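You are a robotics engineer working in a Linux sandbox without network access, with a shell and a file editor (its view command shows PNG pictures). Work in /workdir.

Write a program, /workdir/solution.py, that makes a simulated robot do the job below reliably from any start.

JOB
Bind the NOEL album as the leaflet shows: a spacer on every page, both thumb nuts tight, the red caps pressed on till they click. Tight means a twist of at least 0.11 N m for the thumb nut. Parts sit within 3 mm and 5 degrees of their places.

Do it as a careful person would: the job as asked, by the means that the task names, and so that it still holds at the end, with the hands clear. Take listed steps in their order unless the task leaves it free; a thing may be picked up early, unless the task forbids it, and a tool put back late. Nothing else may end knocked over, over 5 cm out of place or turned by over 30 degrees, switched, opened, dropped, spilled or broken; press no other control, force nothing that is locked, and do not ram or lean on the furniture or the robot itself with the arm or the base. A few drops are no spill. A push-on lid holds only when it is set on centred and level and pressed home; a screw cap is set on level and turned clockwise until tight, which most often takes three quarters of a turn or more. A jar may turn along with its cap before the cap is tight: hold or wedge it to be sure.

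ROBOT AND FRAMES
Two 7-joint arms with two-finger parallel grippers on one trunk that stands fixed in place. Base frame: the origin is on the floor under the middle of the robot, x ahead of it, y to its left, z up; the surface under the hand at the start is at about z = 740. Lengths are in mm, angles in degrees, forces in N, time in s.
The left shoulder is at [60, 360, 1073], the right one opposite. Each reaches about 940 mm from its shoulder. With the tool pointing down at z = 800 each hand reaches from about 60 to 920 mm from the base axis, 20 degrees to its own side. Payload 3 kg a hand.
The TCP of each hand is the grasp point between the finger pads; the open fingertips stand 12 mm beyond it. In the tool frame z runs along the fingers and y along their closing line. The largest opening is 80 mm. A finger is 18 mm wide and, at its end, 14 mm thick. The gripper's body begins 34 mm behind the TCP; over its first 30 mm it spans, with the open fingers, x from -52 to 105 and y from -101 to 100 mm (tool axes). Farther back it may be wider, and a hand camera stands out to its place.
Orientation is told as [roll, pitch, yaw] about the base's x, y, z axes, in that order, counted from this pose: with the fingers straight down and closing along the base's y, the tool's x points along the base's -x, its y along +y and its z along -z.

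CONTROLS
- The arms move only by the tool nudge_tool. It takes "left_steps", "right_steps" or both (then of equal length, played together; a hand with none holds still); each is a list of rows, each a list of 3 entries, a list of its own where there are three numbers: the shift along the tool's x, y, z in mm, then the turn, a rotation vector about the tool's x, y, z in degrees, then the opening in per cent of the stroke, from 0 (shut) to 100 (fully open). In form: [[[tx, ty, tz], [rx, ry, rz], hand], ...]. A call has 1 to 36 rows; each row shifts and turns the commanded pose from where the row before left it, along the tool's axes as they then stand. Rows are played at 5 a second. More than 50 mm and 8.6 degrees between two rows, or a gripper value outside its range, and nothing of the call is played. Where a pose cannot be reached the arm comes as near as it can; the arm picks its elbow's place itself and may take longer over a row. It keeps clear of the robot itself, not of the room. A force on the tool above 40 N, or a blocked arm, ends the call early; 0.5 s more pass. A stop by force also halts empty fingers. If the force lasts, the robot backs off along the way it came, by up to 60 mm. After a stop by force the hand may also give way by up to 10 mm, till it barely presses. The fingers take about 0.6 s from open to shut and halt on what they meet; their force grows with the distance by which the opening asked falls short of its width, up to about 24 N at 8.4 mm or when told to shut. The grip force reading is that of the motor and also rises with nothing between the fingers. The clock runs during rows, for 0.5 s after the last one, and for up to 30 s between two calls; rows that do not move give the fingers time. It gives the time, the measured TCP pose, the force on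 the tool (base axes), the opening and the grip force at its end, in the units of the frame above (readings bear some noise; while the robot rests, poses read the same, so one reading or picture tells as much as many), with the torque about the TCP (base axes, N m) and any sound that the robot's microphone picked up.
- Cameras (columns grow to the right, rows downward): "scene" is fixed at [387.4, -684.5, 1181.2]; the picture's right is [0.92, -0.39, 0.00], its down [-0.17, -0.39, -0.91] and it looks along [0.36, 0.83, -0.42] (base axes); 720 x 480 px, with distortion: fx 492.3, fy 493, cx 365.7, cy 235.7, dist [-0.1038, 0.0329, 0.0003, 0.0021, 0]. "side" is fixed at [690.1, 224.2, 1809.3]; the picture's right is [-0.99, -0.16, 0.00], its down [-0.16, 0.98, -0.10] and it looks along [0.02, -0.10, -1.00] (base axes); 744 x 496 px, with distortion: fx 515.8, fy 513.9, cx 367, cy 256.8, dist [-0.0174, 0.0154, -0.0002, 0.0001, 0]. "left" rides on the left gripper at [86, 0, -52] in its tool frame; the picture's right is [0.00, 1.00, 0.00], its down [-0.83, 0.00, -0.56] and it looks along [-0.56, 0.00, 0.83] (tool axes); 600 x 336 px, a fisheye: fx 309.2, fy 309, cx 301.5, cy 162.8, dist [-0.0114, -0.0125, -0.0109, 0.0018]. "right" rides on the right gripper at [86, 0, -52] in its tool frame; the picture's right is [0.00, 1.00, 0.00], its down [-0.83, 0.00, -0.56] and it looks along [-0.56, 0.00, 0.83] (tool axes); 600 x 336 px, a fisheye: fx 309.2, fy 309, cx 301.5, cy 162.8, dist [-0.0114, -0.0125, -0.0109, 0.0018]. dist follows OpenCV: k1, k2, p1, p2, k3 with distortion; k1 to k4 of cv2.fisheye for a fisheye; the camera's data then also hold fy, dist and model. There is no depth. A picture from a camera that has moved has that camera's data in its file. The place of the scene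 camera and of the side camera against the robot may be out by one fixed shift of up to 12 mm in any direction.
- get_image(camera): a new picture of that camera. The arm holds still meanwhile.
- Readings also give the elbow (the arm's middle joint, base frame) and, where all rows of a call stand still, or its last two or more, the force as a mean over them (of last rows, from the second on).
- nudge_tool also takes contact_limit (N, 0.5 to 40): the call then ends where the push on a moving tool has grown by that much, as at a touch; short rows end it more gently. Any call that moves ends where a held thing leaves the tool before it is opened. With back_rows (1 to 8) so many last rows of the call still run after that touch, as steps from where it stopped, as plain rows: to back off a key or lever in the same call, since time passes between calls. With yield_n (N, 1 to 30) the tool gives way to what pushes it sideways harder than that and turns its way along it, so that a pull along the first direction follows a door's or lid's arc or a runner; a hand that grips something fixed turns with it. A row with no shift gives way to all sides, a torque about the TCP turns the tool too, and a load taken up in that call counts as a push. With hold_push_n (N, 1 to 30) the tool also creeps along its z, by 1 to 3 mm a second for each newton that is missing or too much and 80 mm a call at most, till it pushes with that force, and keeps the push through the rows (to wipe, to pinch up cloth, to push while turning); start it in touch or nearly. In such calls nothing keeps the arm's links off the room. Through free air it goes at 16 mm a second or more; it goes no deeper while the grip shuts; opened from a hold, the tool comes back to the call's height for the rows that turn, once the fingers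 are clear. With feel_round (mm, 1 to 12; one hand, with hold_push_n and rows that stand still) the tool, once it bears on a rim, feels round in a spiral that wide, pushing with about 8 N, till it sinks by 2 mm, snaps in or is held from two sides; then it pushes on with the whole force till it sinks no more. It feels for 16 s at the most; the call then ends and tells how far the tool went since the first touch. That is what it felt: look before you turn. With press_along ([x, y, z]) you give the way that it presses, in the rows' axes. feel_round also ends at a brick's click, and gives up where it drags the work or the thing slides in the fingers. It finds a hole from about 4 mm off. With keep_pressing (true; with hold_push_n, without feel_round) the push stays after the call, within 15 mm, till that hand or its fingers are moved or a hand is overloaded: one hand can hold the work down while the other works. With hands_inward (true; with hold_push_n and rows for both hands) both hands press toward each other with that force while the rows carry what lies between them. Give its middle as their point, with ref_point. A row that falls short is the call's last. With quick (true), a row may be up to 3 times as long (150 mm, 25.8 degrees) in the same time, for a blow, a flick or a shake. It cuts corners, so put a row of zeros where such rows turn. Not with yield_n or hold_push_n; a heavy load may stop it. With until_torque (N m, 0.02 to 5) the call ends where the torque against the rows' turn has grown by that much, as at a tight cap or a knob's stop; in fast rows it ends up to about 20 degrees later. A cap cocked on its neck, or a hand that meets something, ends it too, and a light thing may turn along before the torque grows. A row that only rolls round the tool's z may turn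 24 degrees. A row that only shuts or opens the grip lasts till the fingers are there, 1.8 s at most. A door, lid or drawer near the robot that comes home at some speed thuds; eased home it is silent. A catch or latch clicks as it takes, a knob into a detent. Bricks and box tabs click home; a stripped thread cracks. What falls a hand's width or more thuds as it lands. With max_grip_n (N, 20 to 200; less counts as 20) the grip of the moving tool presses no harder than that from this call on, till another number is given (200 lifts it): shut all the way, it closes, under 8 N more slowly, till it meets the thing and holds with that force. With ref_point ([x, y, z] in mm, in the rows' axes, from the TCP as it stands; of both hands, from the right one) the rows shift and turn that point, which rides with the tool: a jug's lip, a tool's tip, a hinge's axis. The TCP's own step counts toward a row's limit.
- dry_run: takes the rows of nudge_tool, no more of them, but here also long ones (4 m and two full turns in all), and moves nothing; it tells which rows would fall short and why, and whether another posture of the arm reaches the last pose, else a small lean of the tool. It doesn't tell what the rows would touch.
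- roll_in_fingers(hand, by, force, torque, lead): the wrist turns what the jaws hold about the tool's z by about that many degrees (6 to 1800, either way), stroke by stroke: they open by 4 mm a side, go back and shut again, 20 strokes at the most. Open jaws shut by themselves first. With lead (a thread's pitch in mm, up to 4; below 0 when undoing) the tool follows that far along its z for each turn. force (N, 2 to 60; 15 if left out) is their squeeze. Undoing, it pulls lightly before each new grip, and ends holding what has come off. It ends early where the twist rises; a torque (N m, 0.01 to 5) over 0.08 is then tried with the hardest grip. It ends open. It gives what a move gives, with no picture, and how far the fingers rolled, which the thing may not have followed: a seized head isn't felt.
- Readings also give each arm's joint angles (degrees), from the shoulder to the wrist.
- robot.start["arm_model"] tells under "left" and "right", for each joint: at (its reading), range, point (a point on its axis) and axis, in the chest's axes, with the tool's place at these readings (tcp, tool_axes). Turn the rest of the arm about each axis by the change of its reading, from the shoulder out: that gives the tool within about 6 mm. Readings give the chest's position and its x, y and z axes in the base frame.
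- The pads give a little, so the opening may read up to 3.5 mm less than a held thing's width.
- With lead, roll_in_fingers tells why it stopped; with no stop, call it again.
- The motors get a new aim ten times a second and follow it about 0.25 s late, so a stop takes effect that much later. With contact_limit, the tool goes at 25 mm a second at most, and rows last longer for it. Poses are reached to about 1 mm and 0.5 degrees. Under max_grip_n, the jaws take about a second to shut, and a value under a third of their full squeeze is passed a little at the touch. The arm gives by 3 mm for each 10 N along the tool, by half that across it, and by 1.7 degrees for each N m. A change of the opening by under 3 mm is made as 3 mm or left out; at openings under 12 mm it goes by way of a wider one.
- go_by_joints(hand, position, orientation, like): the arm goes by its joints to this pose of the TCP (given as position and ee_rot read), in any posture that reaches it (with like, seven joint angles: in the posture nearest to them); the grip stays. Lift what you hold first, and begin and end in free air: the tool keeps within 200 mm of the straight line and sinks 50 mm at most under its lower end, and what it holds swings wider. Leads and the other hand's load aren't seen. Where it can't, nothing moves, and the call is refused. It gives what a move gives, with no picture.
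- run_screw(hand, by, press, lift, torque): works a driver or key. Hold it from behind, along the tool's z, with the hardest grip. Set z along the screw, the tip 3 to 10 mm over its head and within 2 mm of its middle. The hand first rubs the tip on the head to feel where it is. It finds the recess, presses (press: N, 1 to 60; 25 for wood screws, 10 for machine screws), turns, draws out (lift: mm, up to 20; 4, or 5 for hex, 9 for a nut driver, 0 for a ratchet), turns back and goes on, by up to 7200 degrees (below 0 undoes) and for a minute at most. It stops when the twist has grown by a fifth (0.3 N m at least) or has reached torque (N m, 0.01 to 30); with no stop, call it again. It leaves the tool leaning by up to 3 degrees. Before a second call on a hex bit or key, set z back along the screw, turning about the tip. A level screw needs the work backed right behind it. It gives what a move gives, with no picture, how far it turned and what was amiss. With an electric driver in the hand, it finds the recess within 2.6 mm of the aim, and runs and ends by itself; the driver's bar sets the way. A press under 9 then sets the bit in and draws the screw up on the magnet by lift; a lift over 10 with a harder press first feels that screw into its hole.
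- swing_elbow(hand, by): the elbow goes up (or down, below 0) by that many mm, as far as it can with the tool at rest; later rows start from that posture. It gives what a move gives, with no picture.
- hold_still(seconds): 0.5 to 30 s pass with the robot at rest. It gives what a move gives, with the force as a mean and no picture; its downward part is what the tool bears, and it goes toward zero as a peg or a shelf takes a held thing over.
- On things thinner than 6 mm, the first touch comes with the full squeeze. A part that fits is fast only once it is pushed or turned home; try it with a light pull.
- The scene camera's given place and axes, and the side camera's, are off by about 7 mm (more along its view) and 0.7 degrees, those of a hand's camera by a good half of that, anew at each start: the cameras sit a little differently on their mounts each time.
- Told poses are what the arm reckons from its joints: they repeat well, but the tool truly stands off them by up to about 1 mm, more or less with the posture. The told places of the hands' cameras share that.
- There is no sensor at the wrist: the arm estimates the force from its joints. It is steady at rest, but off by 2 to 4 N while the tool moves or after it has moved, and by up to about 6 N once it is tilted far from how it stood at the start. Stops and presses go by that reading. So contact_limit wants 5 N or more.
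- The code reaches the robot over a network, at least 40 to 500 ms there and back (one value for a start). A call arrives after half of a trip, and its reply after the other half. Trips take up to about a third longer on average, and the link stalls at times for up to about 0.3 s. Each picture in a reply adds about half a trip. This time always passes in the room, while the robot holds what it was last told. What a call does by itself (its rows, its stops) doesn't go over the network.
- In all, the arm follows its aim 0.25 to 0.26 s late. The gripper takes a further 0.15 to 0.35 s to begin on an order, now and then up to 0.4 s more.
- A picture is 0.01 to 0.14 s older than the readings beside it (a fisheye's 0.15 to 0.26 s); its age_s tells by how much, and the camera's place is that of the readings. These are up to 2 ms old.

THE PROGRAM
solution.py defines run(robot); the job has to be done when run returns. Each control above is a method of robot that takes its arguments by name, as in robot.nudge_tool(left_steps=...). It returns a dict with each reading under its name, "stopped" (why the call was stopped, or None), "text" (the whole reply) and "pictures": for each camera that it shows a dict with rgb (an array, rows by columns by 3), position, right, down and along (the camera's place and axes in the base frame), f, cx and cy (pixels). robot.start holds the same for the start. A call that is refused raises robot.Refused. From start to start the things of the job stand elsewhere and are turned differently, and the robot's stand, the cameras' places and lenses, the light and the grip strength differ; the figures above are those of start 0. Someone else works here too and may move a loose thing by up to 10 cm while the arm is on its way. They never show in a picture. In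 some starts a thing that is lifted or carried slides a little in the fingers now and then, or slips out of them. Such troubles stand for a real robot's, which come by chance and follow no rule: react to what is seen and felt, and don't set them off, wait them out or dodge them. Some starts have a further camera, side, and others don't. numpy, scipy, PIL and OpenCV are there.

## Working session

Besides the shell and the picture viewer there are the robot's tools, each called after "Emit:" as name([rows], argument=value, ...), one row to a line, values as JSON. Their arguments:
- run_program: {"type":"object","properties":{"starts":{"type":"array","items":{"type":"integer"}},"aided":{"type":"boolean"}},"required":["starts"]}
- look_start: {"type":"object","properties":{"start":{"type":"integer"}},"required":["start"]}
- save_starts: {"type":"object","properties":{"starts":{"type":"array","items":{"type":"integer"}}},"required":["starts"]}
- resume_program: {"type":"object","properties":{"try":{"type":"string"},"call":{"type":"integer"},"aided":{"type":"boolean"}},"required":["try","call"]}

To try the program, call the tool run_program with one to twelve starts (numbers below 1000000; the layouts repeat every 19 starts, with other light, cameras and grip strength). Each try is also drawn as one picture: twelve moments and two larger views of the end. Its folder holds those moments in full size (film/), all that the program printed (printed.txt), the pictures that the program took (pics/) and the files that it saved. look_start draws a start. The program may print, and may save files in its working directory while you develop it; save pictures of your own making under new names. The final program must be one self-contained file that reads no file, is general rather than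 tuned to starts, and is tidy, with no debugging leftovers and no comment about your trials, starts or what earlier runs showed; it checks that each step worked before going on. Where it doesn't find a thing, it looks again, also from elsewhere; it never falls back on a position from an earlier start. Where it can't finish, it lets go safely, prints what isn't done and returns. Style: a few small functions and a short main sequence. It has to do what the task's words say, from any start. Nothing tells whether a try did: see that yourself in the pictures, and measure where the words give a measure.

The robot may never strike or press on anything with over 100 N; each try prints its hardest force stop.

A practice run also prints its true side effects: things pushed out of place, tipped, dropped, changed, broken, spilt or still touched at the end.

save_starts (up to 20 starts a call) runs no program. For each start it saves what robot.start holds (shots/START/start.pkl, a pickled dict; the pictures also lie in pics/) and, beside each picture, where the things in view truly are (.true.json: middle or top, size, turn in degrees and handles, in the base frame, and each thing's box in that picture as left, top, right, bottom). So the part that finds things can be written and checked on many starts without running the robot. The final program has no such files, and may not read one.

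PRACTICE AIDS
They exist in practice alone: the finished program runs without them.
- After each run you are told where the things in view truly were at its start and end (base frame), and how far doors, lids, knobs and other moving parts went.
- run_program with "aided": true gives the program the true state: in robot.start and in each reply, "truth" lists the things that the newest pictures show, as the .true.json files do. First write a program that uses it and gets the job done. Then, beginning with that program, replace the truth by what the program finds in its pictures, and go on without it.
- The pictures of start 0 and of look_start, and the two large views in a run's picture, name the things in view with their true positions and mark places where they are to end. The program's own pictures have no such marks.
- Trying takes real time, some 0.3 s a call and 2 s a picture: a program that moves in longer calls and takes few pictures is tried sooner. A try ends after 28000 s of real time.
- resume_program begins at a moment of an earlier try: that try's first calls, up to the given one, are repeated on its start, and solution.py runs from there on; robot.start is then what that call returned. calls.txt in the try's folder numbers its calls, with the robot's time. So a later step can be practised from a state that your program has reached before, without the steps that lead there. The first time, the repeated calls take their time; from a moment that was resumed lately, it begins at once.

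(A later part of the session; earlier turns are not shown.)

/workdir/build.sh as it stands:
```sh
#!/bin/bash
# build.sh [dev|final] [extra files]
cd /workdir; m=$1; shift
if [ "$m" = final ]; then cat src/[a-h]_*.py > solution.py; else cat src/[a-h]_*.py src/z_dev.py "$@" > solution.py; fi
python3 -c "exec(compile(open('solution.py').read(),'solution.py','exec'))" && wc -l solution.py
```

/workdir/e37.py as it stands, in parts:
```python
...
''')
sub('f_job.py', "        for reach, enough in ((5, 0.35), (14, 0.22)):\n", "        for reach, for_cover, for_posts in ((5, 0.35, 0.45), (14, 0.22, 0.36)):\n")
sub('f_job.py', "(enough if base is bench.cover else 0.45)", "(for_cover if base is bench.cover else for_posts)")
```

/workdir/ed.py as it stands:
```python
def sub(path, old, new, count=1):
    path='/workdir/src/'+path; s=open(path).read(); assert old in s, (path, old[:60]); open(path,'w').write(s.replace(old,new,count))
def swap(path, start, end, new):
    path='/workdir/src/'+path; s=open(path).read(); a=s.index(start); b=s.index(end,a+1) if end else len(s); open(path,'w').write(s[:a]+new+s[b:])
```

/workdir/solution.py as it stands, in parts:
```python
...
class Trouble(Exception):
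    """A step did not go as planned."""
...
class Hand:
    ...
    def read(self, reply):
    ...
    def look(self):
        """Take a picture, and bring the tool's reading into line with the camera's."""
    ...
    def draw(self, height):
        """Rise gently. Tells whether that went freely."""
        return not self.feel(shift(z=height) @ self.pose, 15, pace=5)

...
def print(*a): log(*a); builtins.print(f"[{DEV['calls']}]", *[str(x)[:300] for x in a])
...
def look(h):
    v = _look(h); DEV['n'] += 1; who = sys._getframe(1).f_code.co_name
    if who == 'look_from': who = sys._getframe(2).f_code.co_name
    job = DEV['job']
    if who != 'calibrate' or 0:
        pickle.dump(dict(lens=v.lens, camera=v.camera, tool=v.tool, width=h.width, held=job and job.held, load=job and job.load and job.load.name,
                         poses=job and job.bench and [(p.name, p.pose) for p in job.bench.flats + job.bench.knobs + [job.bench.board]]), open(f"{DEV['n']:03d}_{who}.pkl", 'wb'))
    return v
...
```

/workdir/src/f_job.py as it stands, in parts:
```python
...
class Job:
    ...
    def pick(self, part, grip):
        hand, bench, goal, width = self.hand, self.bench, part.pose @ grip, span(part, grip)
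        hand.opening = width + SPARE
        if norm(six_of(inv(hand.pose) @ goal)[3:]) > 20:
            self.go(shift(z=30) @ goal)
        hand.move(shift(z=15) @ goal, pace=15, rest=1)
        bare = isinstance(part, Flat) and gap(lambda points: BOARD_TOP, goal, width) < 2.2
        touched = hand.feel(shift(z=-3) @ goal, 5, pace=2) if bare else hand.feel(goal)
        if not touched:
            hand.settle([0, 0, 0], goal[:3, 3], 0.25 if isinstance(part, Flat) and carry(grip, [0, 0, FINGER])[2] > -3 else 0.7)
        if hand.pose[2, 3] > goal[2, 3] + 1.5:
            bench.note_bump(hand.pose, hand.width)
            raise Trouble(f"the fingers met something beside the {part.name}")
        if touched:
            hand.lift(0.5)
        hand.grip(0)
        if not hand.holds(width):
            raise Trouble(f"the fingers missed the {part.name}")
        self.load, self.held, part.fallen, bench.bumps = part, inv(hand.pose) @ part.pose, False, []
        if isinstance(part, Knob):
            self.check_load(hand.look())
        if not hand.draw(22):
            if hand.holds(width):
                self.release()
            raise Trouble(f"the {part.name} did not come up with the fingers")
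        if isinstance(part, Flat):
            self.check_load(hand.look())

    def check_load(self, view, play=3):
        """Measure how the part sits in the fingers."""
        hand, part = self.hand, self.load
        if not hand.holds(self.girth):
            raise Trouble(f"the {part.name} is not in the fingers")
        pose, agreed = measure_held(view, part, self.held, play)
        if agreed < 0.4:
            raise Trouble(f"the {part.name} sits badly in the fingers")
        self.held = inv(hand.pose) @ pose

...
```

Emit:
run_program(starts=[43,51,57,62,68,70,40,54])

```text
start 43: the program ran to its end; ended at 1912 s after 899 calls; force stops 1, the hardest at 40 N; side effects: none; picture: runs/042_start43/film.png
truly, at the start (base frame, mm): album page middle [840.0, 270.0, 756.0], turned -90.0 degrees; spacer strip middle [680.0, 75.0, 755.0], turned -90.0 degrees; album page middle [840.0, -290.0, 756.0], turned -90.0 degrees; spacer strip middle [680.0, 15.0, 755.0], turned -90.0 degrees; album page middle [750.0, 255.0, 756.0], turned -90.0 degrees; spacer strip middle [680.0, -45.0, 755.0], turned -90.0 degrees; album page middle [750.0, -275.0, 756.0], turned -90.0 degrees; spacer strip middle [680.0, -105.0, 755.0], turned -90.0 degrees; plaid front cover middle [655.0, 235.0, 758.0], turned -90.0 degrees; label plate middle [655.0, -220.0, 754.0], turned -90.0 degrees; thumb nut middle [575.0, -321.0, 746.0], turned -147.0 degrees; brad cap middle [737.0, -408.0, 750.0], turned 127.0 degrees; thumb nut middle [698.0, -383.0, 752.0], turned 36.0 degrees; brad cap middle [695.0, -202.0, 750.0], turned 145.0 degrees; project board middle [750.0, -15.0, 746.0], turned -90.0 degrees; album back cover middle [810.0, -15.0, 765.0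], turned -90.0 degrees
truly, at the end (base frame, mm): album page middle [804.0, -4.0, 752.0], turned -89.0 degrees; spacer strip middle [803.0, 98.0, 753.0], turned -89.0 degrees; album page middle [804.0, 12.0, 759.0], turned -89.0 degrees; spacer strip middle [803.0, 97.0, 760.0], turned -89.0 degrees; album page middle [803.0, 28.0, 765.0], turned -90.0 degrees; spacer strip middle [803.0, 98.0, 766.0], turned -90.0 degrees; album page middle [802.0, 44.0, 771.0], turned -90.0 degrees; spacer strip middle [802.0, 98.0, 773.0], turned -91.0 degrees; plaid front cover middle [802.0, 60.0, 780.0], turned -90.0 degrees; label plate middle [802.0, 45.0, 779.0], turned -90.0 degrees; thumb nut middle [824.0, 98.0, 784.0], turned -84.0 degrees; brad cap middle [802.0, 66.0, 785.0], turned 27.0 degrees; thumb nut middle [782.0, 97.0, 784.0], turned 139.0 degrees; brad cap middle [802.0, 24.0, 785.0], turned 135.0 degrees; tea towel middle [922.0, -595.0, 761.0], its own corners [[1003.0, -704.0, 748.0], [925.0, -681.0, 748.0], [803.0, -513.0, 741.0], [987.0, -628.0, 773.0]], 20% lying open
[268] Mishap: injected drop
[625] Mishap: stopped in row 7 (left hand): the held thing left the tool; the commanded pose is now the measured one
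[660] Mishap: injected drop
[681] Mishap: injected drop
[751] Mishap: injected drop
[839] Mishap: stopped in row 8 (left hand): the held thing left the tool; the commanded pose is now the measured one
[899] The album is bound.

start 51: the program ran to its end; ended at 1591 s after 730 calls; force stops 0; side effects: none; picture: runs/042_start51/film.png
truly, at the start (base frame, mm): album page middle [840.0, 320.0, 756.0], turned -90.0 degrees; spacer strip middle [680.0, 125.0, 755.0], turned -90.0 degrees; album page middle [840.0, -240.0, 756.0], turned -90.0 degrees; spacer strip middle [680.0, 65.0, 755.0], turned -90.0 degrees; album page middle [750.0, 305.0, 756.0], turned -90.0 degrees; spacer strip middle [680.0, 5.0, 755.0], turned -90.0 degrees; album page middle [750.0, -225.0, 756.0], turned -90.0 degrees; spacer strip middle [680.0, -55.0, 755.0], turned -90.0 degrees; plaid front cover middle [655.0, 285.0, 758.0], turned -90.0 degrees; label plate middle [655.0, -170.0, 754.0], turned -90.0 degrees; thumb nut middle [610.0, -355.0, 752.0], turned 38.0 degrees; brad cap middle [676.0, -226.0, 750.0], turned -37.0 degrees; thumb nut middle [653.0, -381.0, 752.0], turned 40.0 degrees; brad cap middle [602.0, -293.0, 750.0], turned 101.0 degrees; project board middle [750.0, 35.0, 746.0], turned -90.0 degrees; album back cover middle [810.0, 35.0, 765.0], turned -90.0 degrees
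truly, at the end (base frame, mm): album page middle [807.0, 39.0, 752.0], turned -90.0 degrees; album page middle [807.0, 55.0, 759.0], turned -89.0 degrees; spacer strip middle [807.0, 141.0, 760.0], turned -90.0 degrees; album page middle [806.0, 71.0, 765.0], turned -90.0 degrees; spacer strip middle [807.0, 141.0, 766.0], turned -90.0 degrees; album page middle [806.0, 87.0, 771.0], turned -90.0 degrees; spacer strip middle [807.0, 140.0, 773.0], turned -90.0 degrees; plaid front cover middle [806.0, 102.0, 780.0], turned -90.0 degrees; label plate middle [807.0, 87.0, 779.0], turned -90.0 degrees; thumb nut middle [785.0, 140.0, 784.0], turned 122.0 degrees; brad cap middle [806.0, 66.0, 785.0], turned -60.0 degrees; thumb nut middle [827.0, 140.0, 784.0], turned 82.0 degrees; brad cap middle [806.0, 108.0, 785.0], turned 41.0 degrees; tea towel middle [922.0, -545.0, 761.0], its own corners [[1003.0, -654.0, 748.0], [925.0, -631.0, 748.0], [803.0, -463.0, 741.0], [987.0, -578.0, 773.0]], 20% lying open
[201] Mishap: injected drop
[270] Mishap: injected drop
[311] Mishap: injected drop
[469] Mishap: injected drop
[730] The album is bound.

start 57: the program ran to its end; ended at 1535 s after 712 calls; force stops 0; side effects: none; picture: runs/042_start57/film.png
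truly, at the start (base frame, mm): album page middle [840.0, 420.0, 756.0], turned -90.0 degrees; spacer strip middle [680.0, 225.0, 755.0], turned -90.0 degrees; album page middle [840.0, -140.0, 756.0], turned -90.0 degrees; spacer strip middle [680.0, 165.0, 755.0], turned -90.0 degrees; album page middle [750.0, 405.0, 756.0], turned -90.0 degrees; spacer strip middle [680.0, 105.0, 755.0], turned -90.0 degrees; album page middle [750.0, -125.0, 756.0], turned -90.0 degrees; spacer strip middle [680.0, 45.0, 755.0], turned -90.0 degrees; plaid front cover middle [655.0, 385.0, 758.0], turned -90.0 degrees; label plate middle [655.0, -70.0, 754.0], turned -90.0 degrees; thumb nut middle [692.0, -297.0, 748.0], turned 28.0 degrees; brad cap middle [575.0, -187.0, 744.0], turned 163.0 degrees; thumb nut middle [579.0, -289.0, 746.0], turned -10.0 degrees; brad cap middle [724.0, -5.0, 750.0], turned -113.0 degrees; project board middle [750.0, 135.0, 746.0], turned -90.0 degrees
truly, at the end (base frame, mm): album page middle [808.0, 138.0, 752.0], turned -90.0 degrees; spacer strip middle [808.0, 240.0, 753.0], turned -91.0 degrees; album page middle [808.0, 154.0, 759.0], turned -90.0 degrees; spacer strip middle [808.0, 240.0, 760.0], turned -90.0 degrees; album page middle [808.0, 170.0, 765.0], turned -90.0 degrees; spacer strip middle [808.0, 240.0, 766.0], turned -90.0 degrees; album page middle [807.0, 187.0, 771.0], turned -90.0 degrees; spacer strip middle [808.0, 240.0, 773.0], turned -90.0 degrees; plaid front cover middle [807.0, 202.0, 780.0], turned -91.0 degrees; label plate middle [807.0, 187.0, 779.0], turned -91.0 degrees; thumb nut middle [787.0, 240.0, 784.0], turned -175.0 degrees; brad cap middle [807.0, 166.0, 785.0], turned 103.0 degrees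; thumb nut middle [829.0, 240.0, 784.0], turned 118.0 degrees; brad cap middle [807.0, 208.0, 786.0], turned 177.0 degrees; tea towel middle [922.0, -445.0, 761.0], its own corners [[1003.0, -554.0, 748.0], [925.0, -531.0, 748.0], [803.0, -363.0, 741.0], [987.0, -478.0, 773.0]], 20% lying open; project board middle [749.0, 135.0, 746.0], turned -90.0 degrees
[112] Mishap: injected drop
[419] Mishap: injected drop
[570] Mishap: injected drop
[590] Mishap: injected drop
[712] The album is bound.

start 62: the program ran to its end; ended at 1656 s after 879 calls; force stops 0; side effects: none; picture: runs/042_start62/film.png
truly, at the start (base frame, mm): album page middle [840.0, 270.0, 756.0], turned -90.0 degrees; spacer strip middle [680.0, 75.0, 755.0], turned -90.0 degrees; album page middle [840.0, -290.0, 756.0], turned -90.0 degrees; spacer strip middle [680.0, 15.0, 755.0], turned -90.0 degrees; album page middle [750.0, 255.0, 756.0], turned -90.0 degrees; spacer strip middle [680.0, -45.0, 755.0], turned -90.0 degrees; album page middle [750.0, -275.0, 756.0], turned -90.0 degrees; spacer strip middle [680.0, -105.0, 755.0], turned -90.0 degrees; plaid front cover middle [655.0, 235.0, 758.0], turned -90.0 degrees; label plate middle [655.0, -220.0, 754.0], turned -90.0 degrees; thumb nut middle [575.0, -321.0, 746.0], turned -147.0 degrees; brad cap middle [737.0, -408.0, 750.0], turned 127.0 degrees; thumb nut middle [698.0, -383.0, 752.0], turned 36.0 degrees; brad cap middle [695.0, -202.0, 750.0], turned 145.0 degrees; project board middle [750.0, -15.0, 746.0], turned -90.0 degrees; album back cover middle [810.0, -15.0, 765.0], turned -90.0 degrees
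truly, at the end (base frame, mm): album page middle [808.0, -10.0, 752.0], turned -90.0 degrees; spacer strip middle [807.0, 92.0, 753.0], turned -90.0 degrees; album page middle [808.0, 7.0, 759.0], turned -90.0 degrees; spacer strip middle [808.0, 92.0, 760.0], turned -91.0 degrees; album page middle [807.0, 22.0, 765.0], turned -91.0 degrees; spacer strip middle [807.0, 92.0, 766.0], turned -91.0 degrees; album page middle [807.0, 38.0, 771.0], turned -91.0 degrees; spacer strip middle [807.0, 92.0, 773.0], turned -91.0 degrees; plaid front cover middle [807.0, 54.0, 780.0], turned -91.0 degrees; label plate middle [806.0, 39.0, 779.0], turned -91.0 degrees; thumb nut middle [829.0, 93.0, 784.0], turned -10.0 degrees; brad cap middle [807.0, 60.0, 785.0], turned 56.0 degrees; thumb nut middle [787.0, 92.0, 784.0], turned 150.0 degrees; brad cap middle [806.0, 18.0, 785.0], turned 88.0 degrees; tea towel middle [922.0, -595.0, 761.0], its own corners [[1003.0, -704.0, 748.0], [925.0, -681.0, 748.0], [803.0, -513.0, 741.0], [987.0, -628.0, 773.0]], 20% lying open
[80] Mishap: stopped in row 2 (left hand): the held thing left the tool; the commanded pose is now the measured one
[278] Mishap: injected drop
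[452] Mishap: injected drop
[687] Mishap: injected drop
[736] Mishap: injected drop
[879] The album is bound.

start 68: the program ran to its end; ended at 1573 s after 778 calls; force stops 0; side effects: none; picture: runs/042_start68/film.png
truly, at the start (base frame, mm): album page middle [840.0, 320.0, 756.0], turned -90.0 degrees; spacer strip middle [680.0, 125.0, 755.0], turned -90.0 degrees; album page middle [840.0, -240.0, 756.0], turned -90.0 degrees; spacer strip middle [680.0, 65.0, 755.0], turned -90.0 degrees; album page middle [750.0, 305.0, 756.0], turned -90.0 degrees; spacer strip middle [680.0, 5.0, 755.0], turned -90.0 degrees; album page middle [750.0, -225.0, 756.0], turned -90.0 degrees; spacer strip middle [680.0, -55.0, 755.0], turned -90.0 degrees; plaid front cover middle [655.0, 285.0, 758.0], turned -90.0 degrees; label plate middle [655.0, -170.0, 754.0], turned -90.0 degrees; thumb nut middle [578.0, -309.0, 746.0], turned 75.0 degrees; brad cap middle [744.0, -108.0, 750.0], turned 112.0 degrees; thumb nut middle [586.0, -380.0, 748.0], turned -75.0 degrees; brad cap middle [782.0, -333.0, 750.0], turned 77.0 degrees; project board middle [750.0, 35.0, 746.0], turned -90.0 degrees; album back cover middle [810.0, 35.0, 765.0], turned -90.0 degrees
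truly, at the end (base frame, mm): album page middle [805.0, 37.0, 752.0], turned -90.0 degrees; spacer strip middle [804.0, 139.0, 753.0], turned -90.0 degrees; album page middle [805.0, 53.0, 759.0], turned -89.0 degrees; spacer strip middle [804.0, 139.0, 760.0], turned -89.0 degrees; album page middle [805.0, 69.0, 765.0], turned -89.0 degrees; spacer strip middle [805.0, 139.0, 766.0], turned -89.0 degrees; album page middle [805.0, 85.0, 771.0], turned -90.0 degrees; spacer strip middle [805.0, 139.0, 773.0], turned -89.0 degrees; plaid front cover middle [805.0, 100.0, 780.0], turned -90.0 degrees; label plate middle [804.0, 85.0, 779.0], turned -90.0 degrees; thumb nut middle [783.0, 138.0, 784.0], turned -134.0 degrees; brad cap middle [805.0, 106.0, 785.0], turned 52.0 degrees; thumb nut middle [825.0, 139.0, 784.0], turned 68.0 degrees; brad cap middle [805.0, 64.0, 785.0], turned 7.0 degrees; tea towel middle [922.0, -545.0, 761.0], its own corners [[1002.0, -654.0, 748.0], [925.0, -631.0, 748.0], [803.0, -464.0, 741.0], [987.0, -578.0, 773.0]], 20% lying open
[127] Mishap: injected drop
[244] Mishap: injected drop
[470] Mishap: the thumb nut sits badly in the fingers
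[486] Mishap: the thumb nut sits badly in the fingers
[507] Mishap: injected drop
[660] Mishap: injected drop
[778] The album is bound.

start 70: the program ran to its end; ended at 1726 s after 810 calls; force stops 0; side effects: none; picture: runs/042_start70/film.png
truly, at the start (base frame, mm): album page middle [840.0, 320.0, 756.0], turned -90.0 degrees; spacer strip middle [680.0, 125.0, 755.0], turned -90.0 degrees; album page middle [840.0, -240.0, 756.0], turned -90.0 degrees; spacer strip middle [680.0, 65.0, 755.0], turned -90.0 degrees; album page middle [750.0, 305.0, 756.0], turned -90.0 degrees; spacer strip middle [680.0, 5.0, 755.0], turned -90.0 degrees; album page middle [750.0, -225.0, 756.0], turned -90.0 degrees; spacer strip middle [680.0, -55.0, 755.0], turned -90.0 degrees; plaid front cover middle [655.0, 285.0, 758.0], turned -90.0 degrees; label plate middle [655.0, -170.0, 754.0], turned -90.0 degrees; thumb nut middle [610.0, -355.0, 752.0], turned 38.0 degrees; brad cap middle [676.0, -226.0, 750.0], turned -37.0 degrees; thumb nut middle [653.0, -381.0, 752.0], turned 40.0 degrees; brad cap middle [602.0, -293.0, 750.0], turned 101.0 degrees; project board middle [750.0, 35.0, 746.0], turned -90.0 degrees; album back cover middle [810.0, 35.0, 765.0], turned -90.0 degrees
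truly, at the end (base frame, mm): album page middle [809.0, 39.0, 752.0], turned -90.0 degrees; spacer strip middle [807.0, 141.0, 753.0], turned -90.0 degrees; album page middle [808.0, 55.0, 759.0], turned -90.0 degrees; spacer strip middle [808.0, 141.0, 760.0], turned -90.0 degrees; album page middle [807.0, 71.0, 765.0], turned -91.0 degrees; spacer strip middle [808.0, 141.0, 766.0], turned -91.0 degrees; album page middle [807.0, 87.0, 771.0], turned -91.0 degrees; spacer strip middle [808.0, 141.0, 773.0], turned -91.0 degrees; plaid front cover middle [807.0, 103.0, 780.0], turned -92.0 degrees; label plate middle [807.0, 89.0, 779.0], turned -92.0 degrees; thumb nut middle [787.0, 141.0, 784.0], turned 124.0 degrees; brad cap middle [807.0, 109.0, 785.0], turned -98.0 degrees; thumb nut middle [829.0, 141.0, 784.0], turned 119.0 degrees; brad cap middle [806.0, 67.0, 785.0], turned 74.0 degrees; tea towel middle [922.0, -545.0, 761.0], its own corners [[1003.0, -654.0, 748.0], [925.0, -631.0, 748.0], [803.0, -463.0, 741.0], [987.0, -578.0, 773.0]], 20% lying open
[131] Mishap: injected drop
[183] Mishap: injected drop
[460] Mishap: injected drop
[691] Mishap: injected drop
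[810] The album is bound.

start 40: the program ran to its end; ended at 1669 s after 790 calls; force stops 0; side effects: none; picture: runs/042_start40/film.png
truly, at the start (base frame, mm): album page middle [840.0, 420.0, 756.0], turned -90.0 degrees; spacer strip middle [680.0, 225.0, 755.0], turned -90.0 degrees; album page middle [840.0, -140.0, 756.0], turned -90.0 degrees; spacer strip middle [680.0, 165.0, 755.0], turned -90.0 degrees; album page middle [750.0, 405.0, 756.0], turned -90.0 degrees; spacer strip middle [680.0, 105.0, 755.0], turned -90.0 degrees; album page middle [750.0, -125.0, 756.0], turned -90.0 degrees; spacer strip middle [680.0, 45.0, 755.0], turned -90.0 degrees; plaid front cover middle [655.0, 385.0, 758.0], turned -90.0 degrees; label plate middle [655.0, -70.0, 754.0], turned -90.0 degrees; thumb nut middle [588.0, -264.0, 746.0], turned -70.0 degrees; brad cap middle [654.0, -179.0, 750.0], turned -54.0 degrees; thumb nut middle [595.0, -309.0, 746.0], turned -139.0 degrees; brad cap middle [712.0, -252.0, 750.0], turned 81.0 degrees; project board middle [750.0, 135.0, 746.0], turned -90.0 degrees; album back cover middle [810.0, 135.0, 765.0], turned -90.0 degrees
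truly, at the end (base frame, mm): album page middle [810.0, 137.0, 752.0], turned -90.0 degrees; spacer strip middle [809.0, 239.0, 753.0], turned -90.0 degrees; album page middle [809.0, 153.0, 759.0], turned -90.0 degrees; spacer strip middle [809.0, 239.0, 760.0], turned -90.0 degrees; album page middle [809.0, 169.0, 765.0], turned -90.0 degrees; spacer strip middle [809.0, 239.0, 766.0], turned -91.0 degrees; album page middle [809.0, 185.0, 771.0], turned -91.0 degrees; spacer strip middle [809.0, 239.0, 773.0], turned -91.0 degrees; plaid front cover middle [808.0, 201.0, 780.0], turned -92.0 degrees; label plate middle [808.0, 186.0, 779.0], turned -92.0 degrees; thumb nut middle [789.0, 239.0, 784.0], turned 69.0 degrees; brad cap middle [806.0, 165.0, 785.0], turned -119.0 degrees; thumb nut middle [831.0, 239.0, 784.0], turned 72.0 degrees; brad cap middle [808.0, 207.0, 785.0], turned 7.0 degrees; tea towel middle [922.0, -445.0, 761.0], its own corners [[1002.0, -554.0, 748.0], [925.0, -531.0, 748.0], [803.0, -364.0, 741.0], [987.0, -478.0, 773.0]], 20% lying open; project board middle [751.0, 135.0, 746.0], turned -90.0 degrees
[207] Mishap: injected drop
[261] Mishap: injected drop
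[282] Mishap: injected drop
[497] Mishap: injected drop
[790] The album is bound.

start 54: the program ran to its end; ended at 1371 s after 751 calls; force stops 0; side effects: none; picture: runs/042_start54/film.png
truly, at the start (base frame, mm): album page middle [840.0, 320.0, 756.0], turned -90.0 degrees; spacer strip middle [680.0, 125.0, 755.0], turned -90.0 degrees; album page middle [840.0, -240.0, 756.0], turned -90.0 degrees; spacer strip middle [680.0, 65.0, 755.0], turned -90.0 degrees; album page middle [750.0, 305.0, 756.0], turned -90.0 degrees; spacer strip middle [680.0, 5.0, 755.0], turned -90.0 degrees; album page middle [750.0, -225.0, 756.0], turned -90.0 degrees; spacer strip middle [680.0, -55.0, 755.0], turned -90.0 degrees; plaid front cover middle [655.0, 285.0, 758.0], turned -90.0 degrees; label plate middle [655.0, -170.0, 754.0], turned -90.0 degrees; thumb nut middle [602.0, -378.0, 752.0], turned -31.0 degrees; brad cap middle [696.0, -152.0, 750.0], turned 20.0 degrees; thumb nut middle [730.0, -129.0, 752.0], turned -91.0 degrees; brad cap middle [740.0, -90.0, 750.0], turned -137.0 degrees; project board middle [750.0, 35.0, 746.0], turned -90.0 degrees; album back cover middle [810.0, 35.0, 765.0], turned -90.0 degrees
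truly, at the end (base frame, mm): album page middle [804.0, 38.0, 752.0], turned -89.0 degrees; spacer strip middle [803.0, 140.0, 753.0], turned -90.0 degrees; album page middle [803.0, 54.0, 759.0], turned -90.0 degrees; spacer strip middle [803.0, 140.0, 760.0], turned -90.0 degrees; album page middle [803.0, 69.0, 765.0], turned -90.0 degrees; spacer strip middle [803.0, 139.0, 766.0], turned -90.0 degrees; album page middle [803.0, 86.0, 771.0], turned -90.0 degrees; spacer strip middle [803.0, 139.0, 773.0], turned -90.0 degrees; plaid front cover middle [803.0, 101.0, 780.0], turned -90.0 degrees; label plate middle [803.0, 86.0, 779.0], turned -90.0 degrees; thumb nut middle [824.0, 140.0, 784.0], turned 141.0 degrees; brad cap middle [803.0, 107.0, 785.0], turned -34.0 degrees; thumb nut middle [782.0, 140.0, 784.0], turned 14.0 degrees; brad cap middle [803.0, 65.0, 785.0], turned 147.0 degrees; tea towel middle [922.0, -545.0, 761.0], its own corners [[1003.0, -654.0, 748.0], [925.0, -631.0, 748.0], [803.0, -463.0, 741.0], [987.0, -578.0, 773.0]], 20% lying open
[205] Mishap: injected drop
[267] Mishap: injected drop
[443] Mishap: injected drop
[466] Mishap: injected drop
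[751] The album is bound.
```

```bash
cd /workdir; grep -n -i "stop " runs/042_start43/log.txt | grep -v -E "as much as was asked|torque grew|held thing" | cut -c1-170; n=$(grep -i "stop " runs/042_start43/log.txt | grep -v -E "as much as was asked|torque grew|held thing" | head -1 | sed 's/^\[\([0-9]*\)\].*/\1/'); awk -F'[][]' -v n=$n '$2>=n-16 && $2<=n+8' runs/042_start43/log.txt | cut -c1-150; echo; awk -F'[][]' '$2>=455 && $2<=500' runs/042_start68/log.txt | grep -v -E "pushing|follow_board" | cut -c1-150
```

```text
293:[694]   stop stopped in row 3 (right hand): the force on the tool passed its limit at 40 N (the readings are from after the
[678]   #167 measure_held [-0.66 -0.02  0.99  0.24  0.33  0.04] 0.83
[678] put right 
[681]   INJECTED DROP label row 6 of 18 [733.42 -47.71 797.62   8.08  -4.33 -40.28]
[681] Mishap: injected drop
[681] recover right 
[685]   #168 follow_board [ 1.25 -0.99 -0.56  0.02  0.02  0.13] 0.84
[685]   #168 follow_board [ 1.25 -0.99 -0.56  0.02  0.02  0.13] 0.84
[685]   follow_board [744.25  -8.64 746.     0.     0.   -89.35]
[691]   #171 flat label [742.76 -39.32 748.21   0.51  -0.39 132.64] was [742.99 -38.68 754.16   0.     0.   132.67]
[691]   located label [742.76 -39.32 748.21   0.51  -0.39 132.64] near [737.79 -52.96 807.04]
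[691] label right t=1459.5 real=2056
[691] drag label right 
[691]   drag plan ('right', array([-7.14, 12.04,  0.  ]))
[693]   stop stopped in row 9 (right hand): the force on the tool changed by as much as was asked; the commanded pose now l
[693]   touch 1.35
[694]   stop stopped in row 3 (right hand): the force on the tool passed its limit at 40 N (the readings are from after the
[697]   #172 follow_board [ 0.78 -1.05 -0.59  0.02  0.02  0.19] 0.82
[697]   #172 follow_board [ 0.78 -1.05 -0.59  0.02  0.02  0.19] 0.82
[697]   follow_board [744.42  -8.51 746.     0.     0.   -89.37]

[463]   #126 knob thumb nut [ 591.57 -377.73  748.31   23.11  -86.99 -165.12] was [ 584.23 -379.92  740.  ]
[463]   located thumb nut [ 591.57 -377.73  748.31   23.11  -86.99 -165.12] near None
[465]   #127 knob thumb nut [ 591.81 -377.65  748.48   23.55  -86.86 -164.83] was [ 591.57 -377.73  748.31]
[465] pick thumb nut right 
[470]   #128 measure_held [ 0.11 -0.05 -0.    0.    0.    0.  ] 0.36
[470] Mishap: the thumb nut sits badly in the fingers
[470] recover right 
[472] put right 
[474]   #129 measure_held [ 0.12 -0.21  0.   -0.    0.   -0.  ] 0.6
[479] screw thumb nut right t=946.0 real=1260
[481]   #131 knob thumb nut [ 592.21 -377.52  748.45   24.5   -86.6  -164.21] was [ 591.81 -377.65  748.48]
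[481] pick thumb nut right 
[486]   #132 measure_held [-0.69 -0.64 -0.    0.    0.   -0.  ] 0.36
[486] Mishap: the thumb nut sits badly in the fingers
[486] recover right 
[488] put right 
[490]   #133 measure_held [-0.58 -0.67  0.    0.    0.   -0.  ] 0.58
[495] screw thumb nut right t=980.5 real=1286
[497]   #135 knob thumb nut [ 592.99 -377.18  748.28   24.43  -86.62 -164.25] was [ 592.21 -377.52  748.45]
[497] pick thumb nut right 
```

```bash
cd /workdir; grep -l Traceback runs/0[34]*/log.txt; python3 - <<'EOF'
from ed import *
sub('f_job.py','''        if isinstance(part, Knob):
            self.check_load(hand.look())
        if not hand.draw(22):''','''        if isinstance(part, Knob):
            self.check_load(hand.look(), least=0.25)
        if not hand.draw(22):''',1)
sub('f_job.py','def check_load(self, view, play=3):','def check_load(self, view, play=3, least=0.4):',1)
sub('f_job.py','''        if agreed < 0.4:
            raise Trouble(f"the {part.name} sits badly''','''        if agreed < least:
            raise Trouble(f"the {part.name} sits badly''',1)
EOF
./build.sh final; cat > lint.py <<'EOF'
import ast,re,collections
src=open('solution.py').read(); tree=ast.parse(src)
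names=collections.Counter()
for n in ast.walk(tree):
    if isinstance(n,ast.Name) and isinstance(n.ctx,ast.Load): names[n.id]+=1
    if isinstance(n,ast.Attribute) and isinstance(n.ctx,ast.Load): names[n.attr]+=1
for n in ast.walk(tree):
    if isinstance(n,(ast.FunctionDef,ast.ClassDef)) and not names[n.name] and n.name not in('run','__init__'): print('unused def',n.name)
    if isinstance(n,(ast.Name,ast.Attribute)) and isinstance(n.ctx,ast.Store):
        k=getattr(n,'id',None) or n.attr
        if not names[k] and k!='_': print('unused store',k,n.lineno)
    if isinstance(n,(ast.Import,ast.ImportFrom)):
        for a in n.names:
            if not names[a.asname or a.name]: print('unused import',a.name)
    if isinstance(n,ast.FunctionDef):
        used={m.id for m in ast.walk(n) if isinstance(m,ast.Name) and isinstance(m.ctx,ast.Load)}
        for a in n.args.args:
            if a.arg not in used and a.arg!='self': print('unused arg',n.name,a.arg)
        for m in ast.walk(n):
            if isinstance(m,ast.Name) and isinstance(m.ctx,ast.Store) and m.id not in used and m.id!='_': print('unused local',n.name,m.id)
        if n.end_lineno-n.lineno>24: print('long',n.name,n.end_lineno-n.lineno)
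L=src.splitlines(); print('over 130:',sum(len(l)>130 for l in L),'over 120:',sum(len(l)>120 for l in L),'max',max(map(len,L)))
print([i for i in range(len(L)-3) if not any(L[i:i+3])])
EOF
python3 lint.py
```

```text
runs/031_start94/log.txt
1915 solution.py
long sketch 26
long refine 27
unused local match points
long match 25
long calibrate 31
long measure_flat 26
long pick 26
over 130: 22 over 120: 61 max 148
[802]
```

```bash
cd /workdir; awk 'length>125 {print FILENAME":"FNR": "$0}' src/[a-h]_*.py | sed 's/^src\///'
```

```text
a_geom.py:245:         pieces += [piece for x in BRADS for piece in (flanks(np.array([x, 0]), 2.2, 0.5, BRAD - 1, eye), ring((x, 0), 1.6, BRAD, 12))]
b_vision.py:233:     fine, broad = (ndimage.gaussian_filter(tint, (s, s, 0)) / (ndimage.gaussian_filter(valid, (s, s, 0)) + 1e-6) for s in (1.2, 6))
c_hand.py:58:         return self.slack(pose) >= 6 - 2 * leeway and wrist <= 156 + 4 * leeway and -self.side * pose[1, 3] < 205 + 5 * leeway
c_hand.py:171:     points = patch((-9, 9), (width / 2, opening / 2 + 14), FINGER, 3) + patch((-13, 13), (width / 2 + 7, opening / 2 + 29), -8, 5)
c_hand.py:201:         return np.concatenate([(view.project(carry(lattice @ step(x[6:]), nodes), view.camera @ step(x[:6])) - pixels).ravel()
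d_bench.py:56:         """The relief of the bench. A loose spacer or the back cover stands out more, lest it be gripped with a page on it."""
d_bench.py:70:         heights, counts = np.unique(ground(np.vstack([ring(point, radius, 0, 12) for radius in (3, 6, 9, 12)])).round(), return_counts=True)
d_bench.py:80:                     self.rests += [Flat("rest", (-4, 4), 20, REST, BLUE, pose=middle @ shift(3.5 + way * length)) for way in (-0.316, 0.316)]
d_bench.py:94:         local = np.array(list(itertools.product(np.arange(*part.ends, 2.0) - part.middle, np.arange(1 - part.half, part.half, 2.0))))
d_bench.py:96:         z, along, across = optimize.linprog([1, 0, 0], -np.c_[np.ones(len(local)), local], -heights, bounds=[(0, None)] + [(-0.5, 0.5)] * 2).x
d_bench.py:138:             return any(norm((other.pose - pose)[:2, 3]) < 12 for other in others if part in self.spacers and other not in self.bound)
d_bench.py:147:             image, valid, points = view.plan(frame(view.onto([view.lens["cx"], view.lens["cy"]], BOARD_TOP + 8)), (260, 300), 1.0)
d_bench.py:156:                 doubt = 1.5 * knob.discord(image[tuple((cell + disc).T)]) + 0.1 * slant ** 2 + 0.3 * (not bare.sees(pixel)[0])
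d_measure.py:17:         across, pierced = (refine([view], lambda _: some, pose, [0.01] * 6)[1] for some in (edges[np.abs(edges[:, 3]) < 0.8], holes))
d_measure.py:26:         results += [fit(view, model, guess, (6, 6, 0, 0, 0, 3), doubt) for guess in guesses + [bench.resting(part, results[0][0])]]
d_measure.py:55:         reach, doubt = ((0, 12, 12, 0, 0, 0), (0.7, 8, 8, 10, 0.1, 0.1)) if tilt == 90 else ((12, 12, 0, 0, 0, 0), (8, 8, 0.7, 0.1, 0.1, 0.1))
d_measure.py:57:             pose, agreed = fit(view, model, knob.posed((*centre[:2], floor), yaw_of(rough @ spin(y=-was)) + turn, tilt), reach, doubt)
d_measure.py:59:                 flaws = 0.3 * hole_doubt(view, knob, pose) + 1.5 * colour_doubt(view, knob, pose) + 0.09 * (tilt == 90 != was)
e_plan.py:23:     return hand.leaning(max(poses, key=lambda pose: (abs(hand.twist(pose)) <= 156, in_sight(ground, pose, point + [0, 0, 5]))), most=25)
e_plan.py:59:                     for yaw, pitch, aside, tips in itertools.product(yaws, pitches, asides, (2.5, 3.5, 4.5, 5.5, 7)) if tips <= highest)
e_plan.py:74:         plain = [grip for skew in (0, 18, -18) for grip in upright_grips(part.radius - 1, pitches, asides, range(skew, 360 + skew, 90))]
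e_plan.py:90:         return upright_grips(part.height - 5, [pitch for pitch, share in shares.items() if share >= 0.7 * max(shares.values())])
e_plan.py:123:         if (bearing[:, :2].min(0) <= np.negative(margin)).all() and (bearing[:, :2].max(0) >= margin).all() and not taken(points).any():
e_plan.py:125:             yield pose, [pose @ shift(z=part.half * abs(np.sin(np.radians(roll)))) @ spin(roll) for roll in (0, 5, -5, 10, -10, 15, -15)]
e_plan.py:131:     One that lies or stands on its head is let go leaning, so that it tips over by a quarter turn in all, or else as it is."""
e_plan.py:147:         part.pose = easiest_seat(hands[0], ground, part.width, [part.pose @ spin(z=yaw) for yaw in range(0, 360, 15)], any_grips(hands[0], part)[0])
e_plan.py:173:     """Free ways to slide a part, shortest first, each with a hand and the pose in which its shut fingers bear on the part."""
e_plan.py:192:     """The best drag, if any is of use: it brings a part into the open, and a flat one to where it lies level and can be gripped."""
e_plan.py:216:         return min(hand.slack(tool), 9) - abs(hand.twist(tool)) / 100 - 50 * (abs(hand.twist(tool)) > 150) + 5 * min(gap(ground, tool, width), 0)
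e_plan.py:246:         tips = frame((*bench.back.pose[:2, 3], BOARD_TOP + 1), yaw_of(bench.back.pose)) @ shift(x, 0, 9 * abs(np.sin(np.radians(pitch))))
e_plan.py:249:             grips.append((abs(pitch) + abs(x - 65) / 5 + 30 * (x > 80) + 20 * lean + flip / 1000, (hand, shift(z=lean) @ tool)))
f_job.py:114:         rounds = [(0.56, (300, 80, -80, -300), -20), (0.48, (400, 220, 20, -160, -340), -90), (0.3, (360, 130, -130, -340), 30)]
f_job.py:154:             view = self.look_from(hand.leaning(shift(z=30) @ before @ grip), span(part, grip) + SPARE if isinstance(part, Flat) else 45)
f_job.py:175:             hand.settle([0, 0, 0], goal[:3, 3], 0.25 if isinstance(part, Flat) and carry(grip, [0, 0, FINGER])[2] > -3 else 0.7)
f_job.py:251:         knobs = [knob for knob in loose if knob in bench.knobs and (busy(knob.centre) or norm(knob.centre - part.centre) < 45)]
f_job.py:403:         """Even up the pages, which fan out as the nuts are turned: close the fingers on the lower and then the upper ones."""
f_job.py:494:         """Screw a thumb nut down until two more turns hardly lower it, and the hand feels a twist well over the one asked."""
f_job.py:531:             side = easiest_seat(hand, self.bench.ground([cap]), cap.width, [seat @ spin(z=turn + flip) for flip in (0, 180)], grip)
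```

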